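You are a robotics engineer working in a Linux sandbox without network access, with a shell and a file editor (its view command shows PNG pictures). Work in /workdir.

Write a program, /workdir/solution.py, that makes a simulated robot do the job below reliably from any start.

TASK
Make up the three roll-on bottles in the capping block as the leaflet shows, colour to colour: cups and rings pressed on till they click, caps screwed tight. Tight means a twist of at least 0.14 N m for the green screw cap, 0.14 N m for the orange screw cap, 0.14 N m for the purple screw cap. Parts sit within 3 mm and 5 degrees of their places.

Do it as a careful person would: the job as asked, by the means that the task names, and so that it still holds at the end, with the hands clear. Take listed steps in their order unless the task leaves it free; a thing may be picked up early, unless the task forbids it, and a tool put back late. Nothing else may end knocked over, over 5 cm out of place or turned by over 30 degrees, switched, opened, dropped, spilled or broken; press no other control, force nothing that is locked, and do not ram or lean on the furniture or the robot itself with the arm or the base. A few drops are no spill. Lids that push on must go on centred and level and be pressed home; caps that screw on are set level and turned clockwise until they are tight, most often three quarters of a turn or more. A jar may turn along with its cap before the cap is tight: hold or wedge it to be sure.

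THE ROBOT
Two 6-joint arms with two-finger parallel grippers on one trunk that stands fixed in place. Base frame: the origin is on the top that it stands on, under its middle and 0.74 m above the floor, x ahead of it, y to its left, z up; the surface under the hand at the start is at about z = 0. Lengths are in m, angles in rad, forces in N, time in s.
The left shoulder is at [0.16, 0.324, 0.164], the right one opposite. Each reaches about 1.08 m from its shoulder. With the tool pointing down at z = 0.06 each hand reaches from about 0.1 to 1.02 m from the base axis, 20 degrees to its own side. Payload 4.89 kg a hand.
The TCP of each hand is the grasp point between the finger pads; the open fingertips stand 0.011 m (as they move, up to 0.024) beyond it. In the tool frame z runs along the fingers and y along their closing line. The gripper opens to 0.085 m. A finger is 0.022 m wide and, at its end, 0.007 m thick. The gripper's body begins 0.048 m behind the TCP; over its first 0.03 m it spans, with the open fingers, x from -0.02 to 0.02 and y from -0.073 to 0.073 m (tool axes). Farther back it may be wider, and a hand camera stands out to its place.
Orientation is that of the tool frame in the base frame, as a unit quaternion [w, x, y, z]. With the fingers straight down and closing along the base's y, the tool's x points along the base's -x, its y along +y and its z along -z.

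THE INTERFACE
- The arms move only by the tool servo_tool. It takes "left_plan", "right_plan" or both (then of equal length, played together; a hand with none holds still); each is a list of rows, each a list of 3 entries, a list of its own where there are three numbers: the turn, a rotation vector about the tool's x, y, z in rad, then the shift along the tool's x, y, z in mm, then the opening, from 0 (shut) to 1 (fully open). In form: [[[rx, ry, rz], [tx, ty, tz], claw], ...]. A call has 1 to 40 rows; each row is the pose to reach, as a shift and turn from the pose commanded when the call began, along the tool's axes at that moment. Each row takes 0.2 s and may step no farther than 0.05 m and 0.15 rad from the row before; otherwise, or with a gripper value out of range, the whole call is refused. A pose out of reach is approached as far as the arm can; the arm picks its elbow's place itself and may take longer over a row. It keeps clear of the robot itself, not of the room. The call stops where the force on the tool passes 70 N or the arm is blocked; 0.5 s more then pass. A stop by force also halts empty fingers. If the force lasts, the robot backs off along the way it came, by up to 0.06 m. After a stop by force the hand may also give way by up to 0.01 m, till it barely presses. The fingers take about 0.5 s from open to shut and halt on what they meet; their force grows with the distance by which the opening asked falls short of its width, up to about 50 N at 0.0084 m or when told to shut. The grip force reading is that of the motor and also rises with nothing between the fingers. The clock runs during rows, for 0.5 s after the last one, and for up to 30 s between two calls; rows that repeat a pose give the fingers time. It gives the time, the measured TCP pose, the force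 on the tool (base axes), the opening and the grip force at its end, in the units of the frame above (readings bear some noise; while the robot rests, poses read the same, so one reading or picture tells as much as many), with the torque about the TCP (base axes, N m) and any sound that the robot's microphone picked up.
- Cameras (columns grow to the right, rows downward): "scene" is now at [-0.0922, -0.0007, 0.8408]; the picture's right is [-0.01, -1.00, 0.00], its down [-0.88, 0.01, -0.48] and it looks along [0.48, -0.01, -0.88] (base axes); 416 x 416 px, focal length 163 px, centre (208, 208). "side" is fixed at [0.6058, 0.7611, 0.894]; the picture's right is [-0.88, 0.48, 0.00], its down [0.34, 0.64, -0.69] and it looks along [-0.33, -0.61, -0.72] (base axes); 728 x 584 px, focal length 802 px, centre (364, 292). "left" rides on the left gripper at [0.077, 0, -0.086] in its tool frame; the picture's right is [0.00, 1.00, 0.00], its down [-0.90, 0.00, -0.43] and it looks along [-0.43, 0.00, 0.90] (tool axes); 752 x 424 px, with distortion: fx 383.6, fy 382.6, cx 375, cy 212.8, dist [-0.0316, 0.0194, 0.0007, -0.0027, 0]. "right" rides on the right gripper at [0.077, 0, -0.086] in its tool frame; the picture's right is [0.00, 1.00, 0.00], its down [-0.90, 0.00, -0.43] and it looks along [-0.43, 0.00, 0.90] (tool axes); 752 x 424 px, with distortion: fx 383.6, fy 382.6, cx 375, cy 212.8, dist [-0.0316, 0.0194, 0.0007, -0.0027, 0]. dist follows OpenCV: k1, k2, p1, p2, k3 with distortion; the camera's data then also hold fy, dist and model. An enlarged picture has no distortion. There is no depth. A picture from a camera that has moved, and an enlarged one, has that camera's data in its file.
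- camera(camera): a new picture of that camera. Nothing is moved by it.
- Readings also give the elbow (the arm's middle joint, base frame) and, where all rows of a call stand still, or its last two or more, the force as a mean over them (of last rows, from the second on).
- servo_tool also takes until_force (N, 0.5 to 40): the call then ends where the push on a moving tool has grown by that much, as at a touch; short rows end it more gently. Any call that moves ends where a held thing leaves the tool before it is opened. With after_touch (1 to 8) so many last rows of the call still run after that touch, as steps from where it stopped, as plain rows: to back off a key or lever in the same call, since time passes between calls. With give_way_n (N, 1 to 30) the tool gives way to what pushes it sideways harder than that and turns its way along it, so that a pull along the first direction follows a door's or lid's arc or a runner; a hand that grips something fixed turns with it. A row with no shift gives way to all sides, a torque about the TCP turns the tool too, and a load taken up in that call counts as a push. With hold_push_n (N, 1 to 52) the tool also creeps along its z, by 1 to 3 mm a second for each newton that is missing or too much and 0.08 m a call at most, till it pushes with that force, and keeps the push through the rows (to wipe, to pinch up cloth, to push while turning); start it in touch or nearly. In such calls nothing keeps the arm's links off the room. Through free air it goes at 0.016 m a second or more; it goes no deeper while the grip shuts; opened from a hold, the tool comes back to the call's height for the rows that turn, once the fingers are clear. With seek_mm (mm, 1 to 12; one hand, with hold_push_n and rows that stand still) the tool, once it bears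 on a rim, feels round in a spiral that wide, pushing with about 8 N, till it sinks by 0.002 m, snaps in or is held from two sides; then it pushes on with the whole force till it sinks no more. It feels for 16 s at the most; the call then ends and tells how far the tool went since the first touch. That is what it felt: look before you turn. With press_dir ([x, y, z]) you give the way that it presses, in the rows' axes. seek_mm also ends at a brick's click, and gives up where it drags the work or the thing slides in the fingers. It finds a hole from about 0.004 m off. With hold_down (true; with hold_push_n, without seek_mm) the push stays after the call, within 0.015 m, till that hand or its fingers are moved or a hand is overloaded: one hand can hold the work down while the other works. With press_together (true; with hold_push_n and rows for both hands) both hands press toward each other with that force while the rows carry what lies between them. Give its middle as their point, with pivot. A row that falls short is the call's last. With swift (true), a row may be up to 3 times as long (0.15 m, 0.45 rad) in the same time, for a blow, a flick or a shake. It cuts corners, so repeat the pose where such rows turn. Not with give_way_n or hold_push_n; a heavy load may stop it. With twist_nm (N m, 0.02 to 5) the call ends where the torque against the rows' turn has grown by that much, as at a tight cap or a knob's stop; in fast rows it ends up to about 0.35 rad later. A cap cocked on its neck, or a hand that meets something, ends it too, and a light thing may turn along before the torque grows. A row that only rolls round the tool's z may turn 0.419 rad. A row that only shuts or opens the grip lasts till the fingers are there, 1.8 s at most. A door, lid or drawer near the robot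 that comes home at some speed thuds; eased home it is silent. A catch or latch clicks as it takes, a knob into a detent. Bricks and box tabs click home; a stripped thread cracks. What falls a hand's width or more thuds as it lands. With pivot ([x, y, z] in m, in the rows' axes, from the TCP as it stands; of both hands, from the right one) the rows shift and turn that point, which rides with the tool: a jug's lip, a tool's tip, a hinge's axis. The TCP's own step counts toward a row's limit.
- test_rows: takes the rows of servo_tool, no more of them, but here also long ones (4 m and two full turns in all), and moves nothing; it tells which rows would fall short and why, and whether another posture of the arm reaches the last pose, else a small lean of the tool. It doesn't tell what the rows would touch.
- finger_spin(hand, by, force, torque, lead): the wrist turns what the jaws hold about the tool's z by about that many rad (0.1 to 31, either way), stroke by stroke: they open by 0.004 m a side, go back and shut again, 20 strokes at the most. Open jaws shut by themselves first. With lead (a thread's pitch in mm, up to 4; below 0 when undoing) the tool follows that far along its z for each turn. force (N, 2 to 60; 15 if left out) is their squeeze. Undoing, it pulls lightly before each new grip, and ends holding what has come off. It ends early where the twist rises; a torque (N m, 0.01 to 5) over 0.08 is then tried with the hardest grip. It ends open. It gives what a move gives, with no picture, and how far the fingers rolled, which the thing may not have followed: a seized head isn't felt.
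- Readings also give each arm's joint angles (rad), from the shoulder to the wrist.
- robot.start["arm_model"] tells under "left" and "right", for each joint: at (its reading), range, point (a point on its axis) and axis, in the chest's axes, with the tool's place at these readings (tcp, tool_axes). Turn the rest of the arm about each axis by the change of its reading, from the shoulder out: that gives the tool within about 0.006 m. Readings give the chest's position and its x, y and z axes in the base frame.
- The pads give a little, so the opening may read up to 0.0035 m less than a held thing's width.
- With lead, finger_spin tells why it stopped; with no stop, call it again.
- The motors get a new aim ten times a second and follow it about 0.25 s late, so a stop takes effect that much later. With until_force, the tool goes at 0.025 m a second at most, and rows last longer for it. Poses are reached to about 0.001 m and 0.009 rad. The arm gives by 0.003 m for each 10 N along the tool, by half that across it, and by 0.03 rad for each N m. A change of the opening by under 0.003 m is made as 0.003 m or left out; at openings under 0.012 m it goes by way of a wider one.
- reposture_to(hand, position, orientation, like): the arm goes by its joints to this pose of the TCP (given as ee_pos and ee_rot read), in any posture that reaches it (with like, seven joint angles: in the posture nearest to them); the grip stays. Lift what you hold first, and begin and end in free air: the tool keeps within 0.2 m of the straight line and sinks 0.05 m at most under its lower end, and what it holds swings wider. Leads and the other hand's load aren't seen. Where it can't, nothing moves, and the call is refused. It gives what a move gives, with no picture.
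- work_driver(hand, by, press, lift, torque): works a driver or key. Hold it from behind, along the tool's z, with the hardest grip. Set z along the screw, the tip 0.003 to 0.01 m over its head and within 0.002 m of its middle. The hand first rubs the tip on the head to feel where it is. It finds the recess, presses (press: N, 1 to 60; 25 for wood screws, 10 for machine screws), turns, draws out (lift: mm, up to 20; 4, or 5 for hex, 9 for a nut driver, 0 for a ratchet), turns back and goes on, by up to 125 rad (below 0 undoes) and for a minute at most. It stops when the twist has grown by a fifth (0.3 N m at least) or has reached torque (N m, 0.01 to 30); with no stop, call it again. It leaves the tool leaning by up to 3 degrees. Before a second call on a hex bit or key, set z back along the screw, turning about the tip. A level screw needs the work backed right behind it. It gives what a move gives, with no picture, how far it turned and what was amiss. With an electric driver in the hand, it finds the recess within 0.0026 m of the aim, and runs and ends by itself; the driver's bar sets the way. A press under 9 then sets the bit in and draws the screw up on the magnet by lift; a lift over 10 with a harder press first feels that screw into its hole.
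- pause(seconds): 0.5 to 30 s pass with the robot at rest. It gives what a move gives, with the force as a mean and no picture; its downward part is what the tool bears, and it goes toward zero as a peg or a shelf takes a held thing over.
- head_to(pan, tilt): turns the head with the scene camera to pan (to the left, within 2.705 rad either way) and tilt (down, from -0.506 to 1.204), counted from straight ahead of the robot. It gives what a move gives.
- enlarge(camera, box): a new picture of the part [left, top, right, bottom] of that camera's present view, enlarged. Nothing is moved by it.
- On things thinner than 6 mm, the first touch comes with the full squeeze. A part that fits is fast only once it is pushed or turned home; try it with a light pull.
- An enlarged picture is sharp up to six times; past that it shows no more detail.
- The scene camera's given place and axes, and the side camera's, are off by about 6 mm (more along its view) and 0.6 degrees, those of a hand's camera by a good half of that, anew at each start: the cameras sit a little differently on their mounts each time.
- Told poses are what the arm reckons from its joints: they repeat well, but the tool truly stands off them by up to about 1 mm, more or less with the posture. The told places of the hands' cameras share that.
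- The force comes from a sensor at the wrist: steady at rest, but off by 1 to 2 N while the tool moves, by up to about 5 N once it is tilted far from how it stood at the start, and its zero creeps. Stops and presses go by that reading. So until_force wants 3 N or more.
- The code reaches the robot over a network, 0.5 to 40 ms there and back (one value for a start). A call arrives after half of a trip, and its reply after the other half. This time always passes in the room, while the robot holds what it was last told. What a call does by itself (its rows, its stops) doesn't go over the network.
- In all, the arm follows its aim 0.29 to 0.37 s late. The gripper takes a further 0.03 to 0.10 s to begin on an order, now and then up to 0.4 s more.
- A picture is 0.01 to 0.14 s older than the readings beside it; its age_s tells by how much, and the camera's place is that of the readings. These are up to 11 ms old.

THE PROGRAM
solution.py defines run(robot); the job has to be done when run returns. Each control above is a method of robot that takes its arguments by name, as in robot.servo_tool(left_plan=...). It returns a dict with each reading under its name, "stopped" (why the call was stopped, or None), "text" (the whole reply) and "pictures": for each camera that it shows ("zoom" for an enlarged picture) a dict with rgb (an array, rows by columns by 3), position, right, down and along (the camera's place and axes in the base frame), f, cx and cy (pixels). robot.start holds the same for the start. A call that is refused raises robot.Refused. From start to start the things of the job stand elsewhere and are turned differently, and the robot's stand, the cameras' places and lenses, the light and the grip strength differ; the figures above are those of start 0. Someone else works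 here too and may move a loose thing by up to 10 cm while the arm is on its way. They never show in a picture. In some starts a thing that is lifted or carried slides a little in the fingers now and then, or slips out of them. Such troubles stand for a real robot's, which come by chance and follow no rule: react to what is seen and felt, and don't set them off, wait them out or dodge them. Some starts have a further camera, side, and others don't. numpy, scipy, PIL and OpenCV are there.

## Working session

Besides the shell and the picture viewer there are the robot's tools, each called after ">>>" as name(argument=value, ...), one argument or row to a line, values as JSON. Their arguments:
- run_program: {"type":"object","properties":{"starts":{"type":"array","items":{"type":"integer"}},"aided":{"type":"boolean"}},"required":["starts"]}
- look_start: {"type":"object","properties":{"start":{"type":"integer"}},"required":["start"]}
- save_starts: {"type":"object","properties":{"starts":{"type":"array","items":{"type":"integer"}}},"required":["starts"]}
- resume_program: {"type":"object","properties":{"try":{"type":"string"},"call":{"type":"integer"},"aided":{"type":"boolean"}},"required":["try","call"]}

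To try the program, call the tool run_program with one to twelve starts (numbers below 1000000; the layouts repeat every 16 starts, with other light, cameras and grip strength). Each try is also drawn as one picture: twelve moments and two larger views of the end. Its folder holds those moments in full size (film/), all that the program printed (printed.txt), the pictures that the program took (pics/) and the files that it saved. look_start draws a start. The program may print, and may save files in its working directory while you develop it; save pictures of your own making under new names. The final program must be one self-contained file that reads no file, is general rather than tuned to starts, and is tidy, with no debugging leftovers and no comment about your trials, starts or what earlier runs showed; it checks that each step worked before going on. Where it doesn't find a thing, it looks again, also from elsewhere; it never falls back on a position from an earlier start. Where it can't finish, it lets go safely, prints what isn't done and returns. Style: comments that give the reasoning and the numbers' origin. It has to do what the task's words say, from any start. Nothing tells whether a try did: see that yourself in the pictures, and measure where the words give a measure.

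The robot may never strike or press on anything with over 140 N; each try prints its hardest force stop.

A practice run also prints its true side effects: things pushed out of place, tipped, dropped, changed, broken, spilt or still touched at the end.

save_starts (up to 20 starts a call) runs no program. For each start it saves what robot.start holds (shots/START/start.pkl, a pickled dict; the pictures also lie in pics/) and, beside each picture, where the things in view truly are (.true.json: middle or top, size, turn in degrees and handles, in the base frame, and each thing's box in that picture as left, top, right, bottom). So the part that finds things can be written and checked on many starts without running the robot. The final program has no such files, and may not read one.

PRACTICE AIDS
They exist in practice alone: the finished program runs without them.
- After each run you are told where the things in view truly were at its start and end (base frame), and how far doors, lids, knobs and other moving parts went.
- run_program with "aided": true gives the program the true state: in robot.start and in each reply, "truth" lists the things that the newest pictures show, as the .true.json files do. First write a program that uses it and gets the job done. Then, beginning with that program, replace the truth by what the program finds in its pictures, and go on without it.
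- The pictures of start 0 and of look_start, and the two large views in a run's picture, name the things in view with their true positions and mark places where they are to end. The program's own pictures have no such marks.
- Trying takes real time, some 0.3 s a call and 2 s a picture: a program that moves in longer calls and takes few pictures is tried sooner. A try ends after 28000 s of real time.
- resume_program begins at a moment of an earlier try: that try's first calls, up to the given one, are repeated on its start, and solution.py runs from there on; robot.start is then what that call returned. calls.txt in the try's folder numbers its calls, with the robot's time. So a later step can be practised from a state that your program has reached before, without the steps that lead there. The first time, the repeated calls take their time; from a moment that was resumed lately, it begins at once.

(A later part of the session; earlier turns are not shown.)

View /workdir/view/a.png

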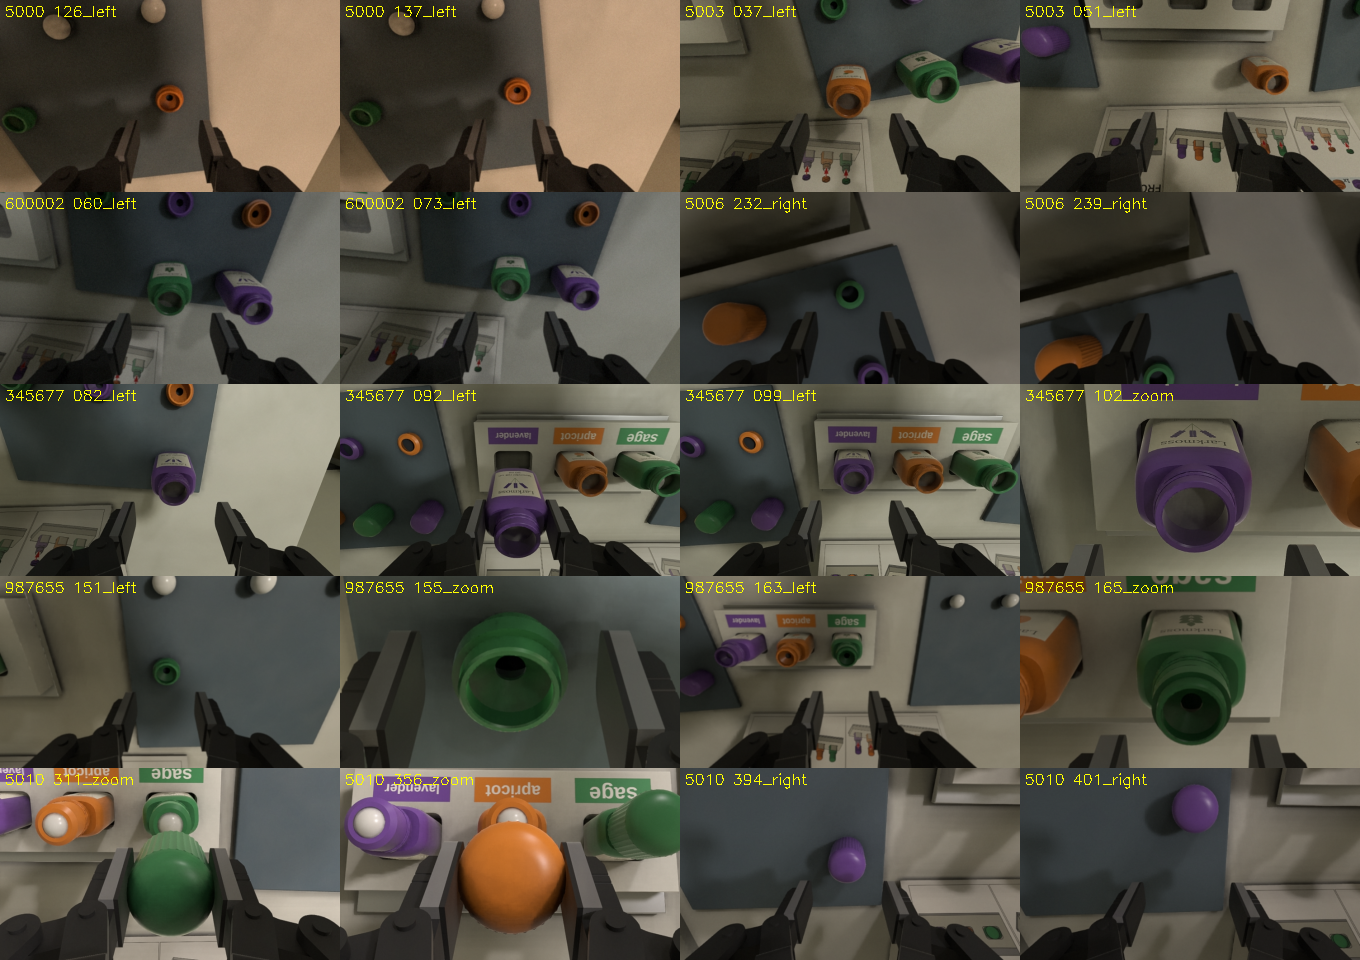

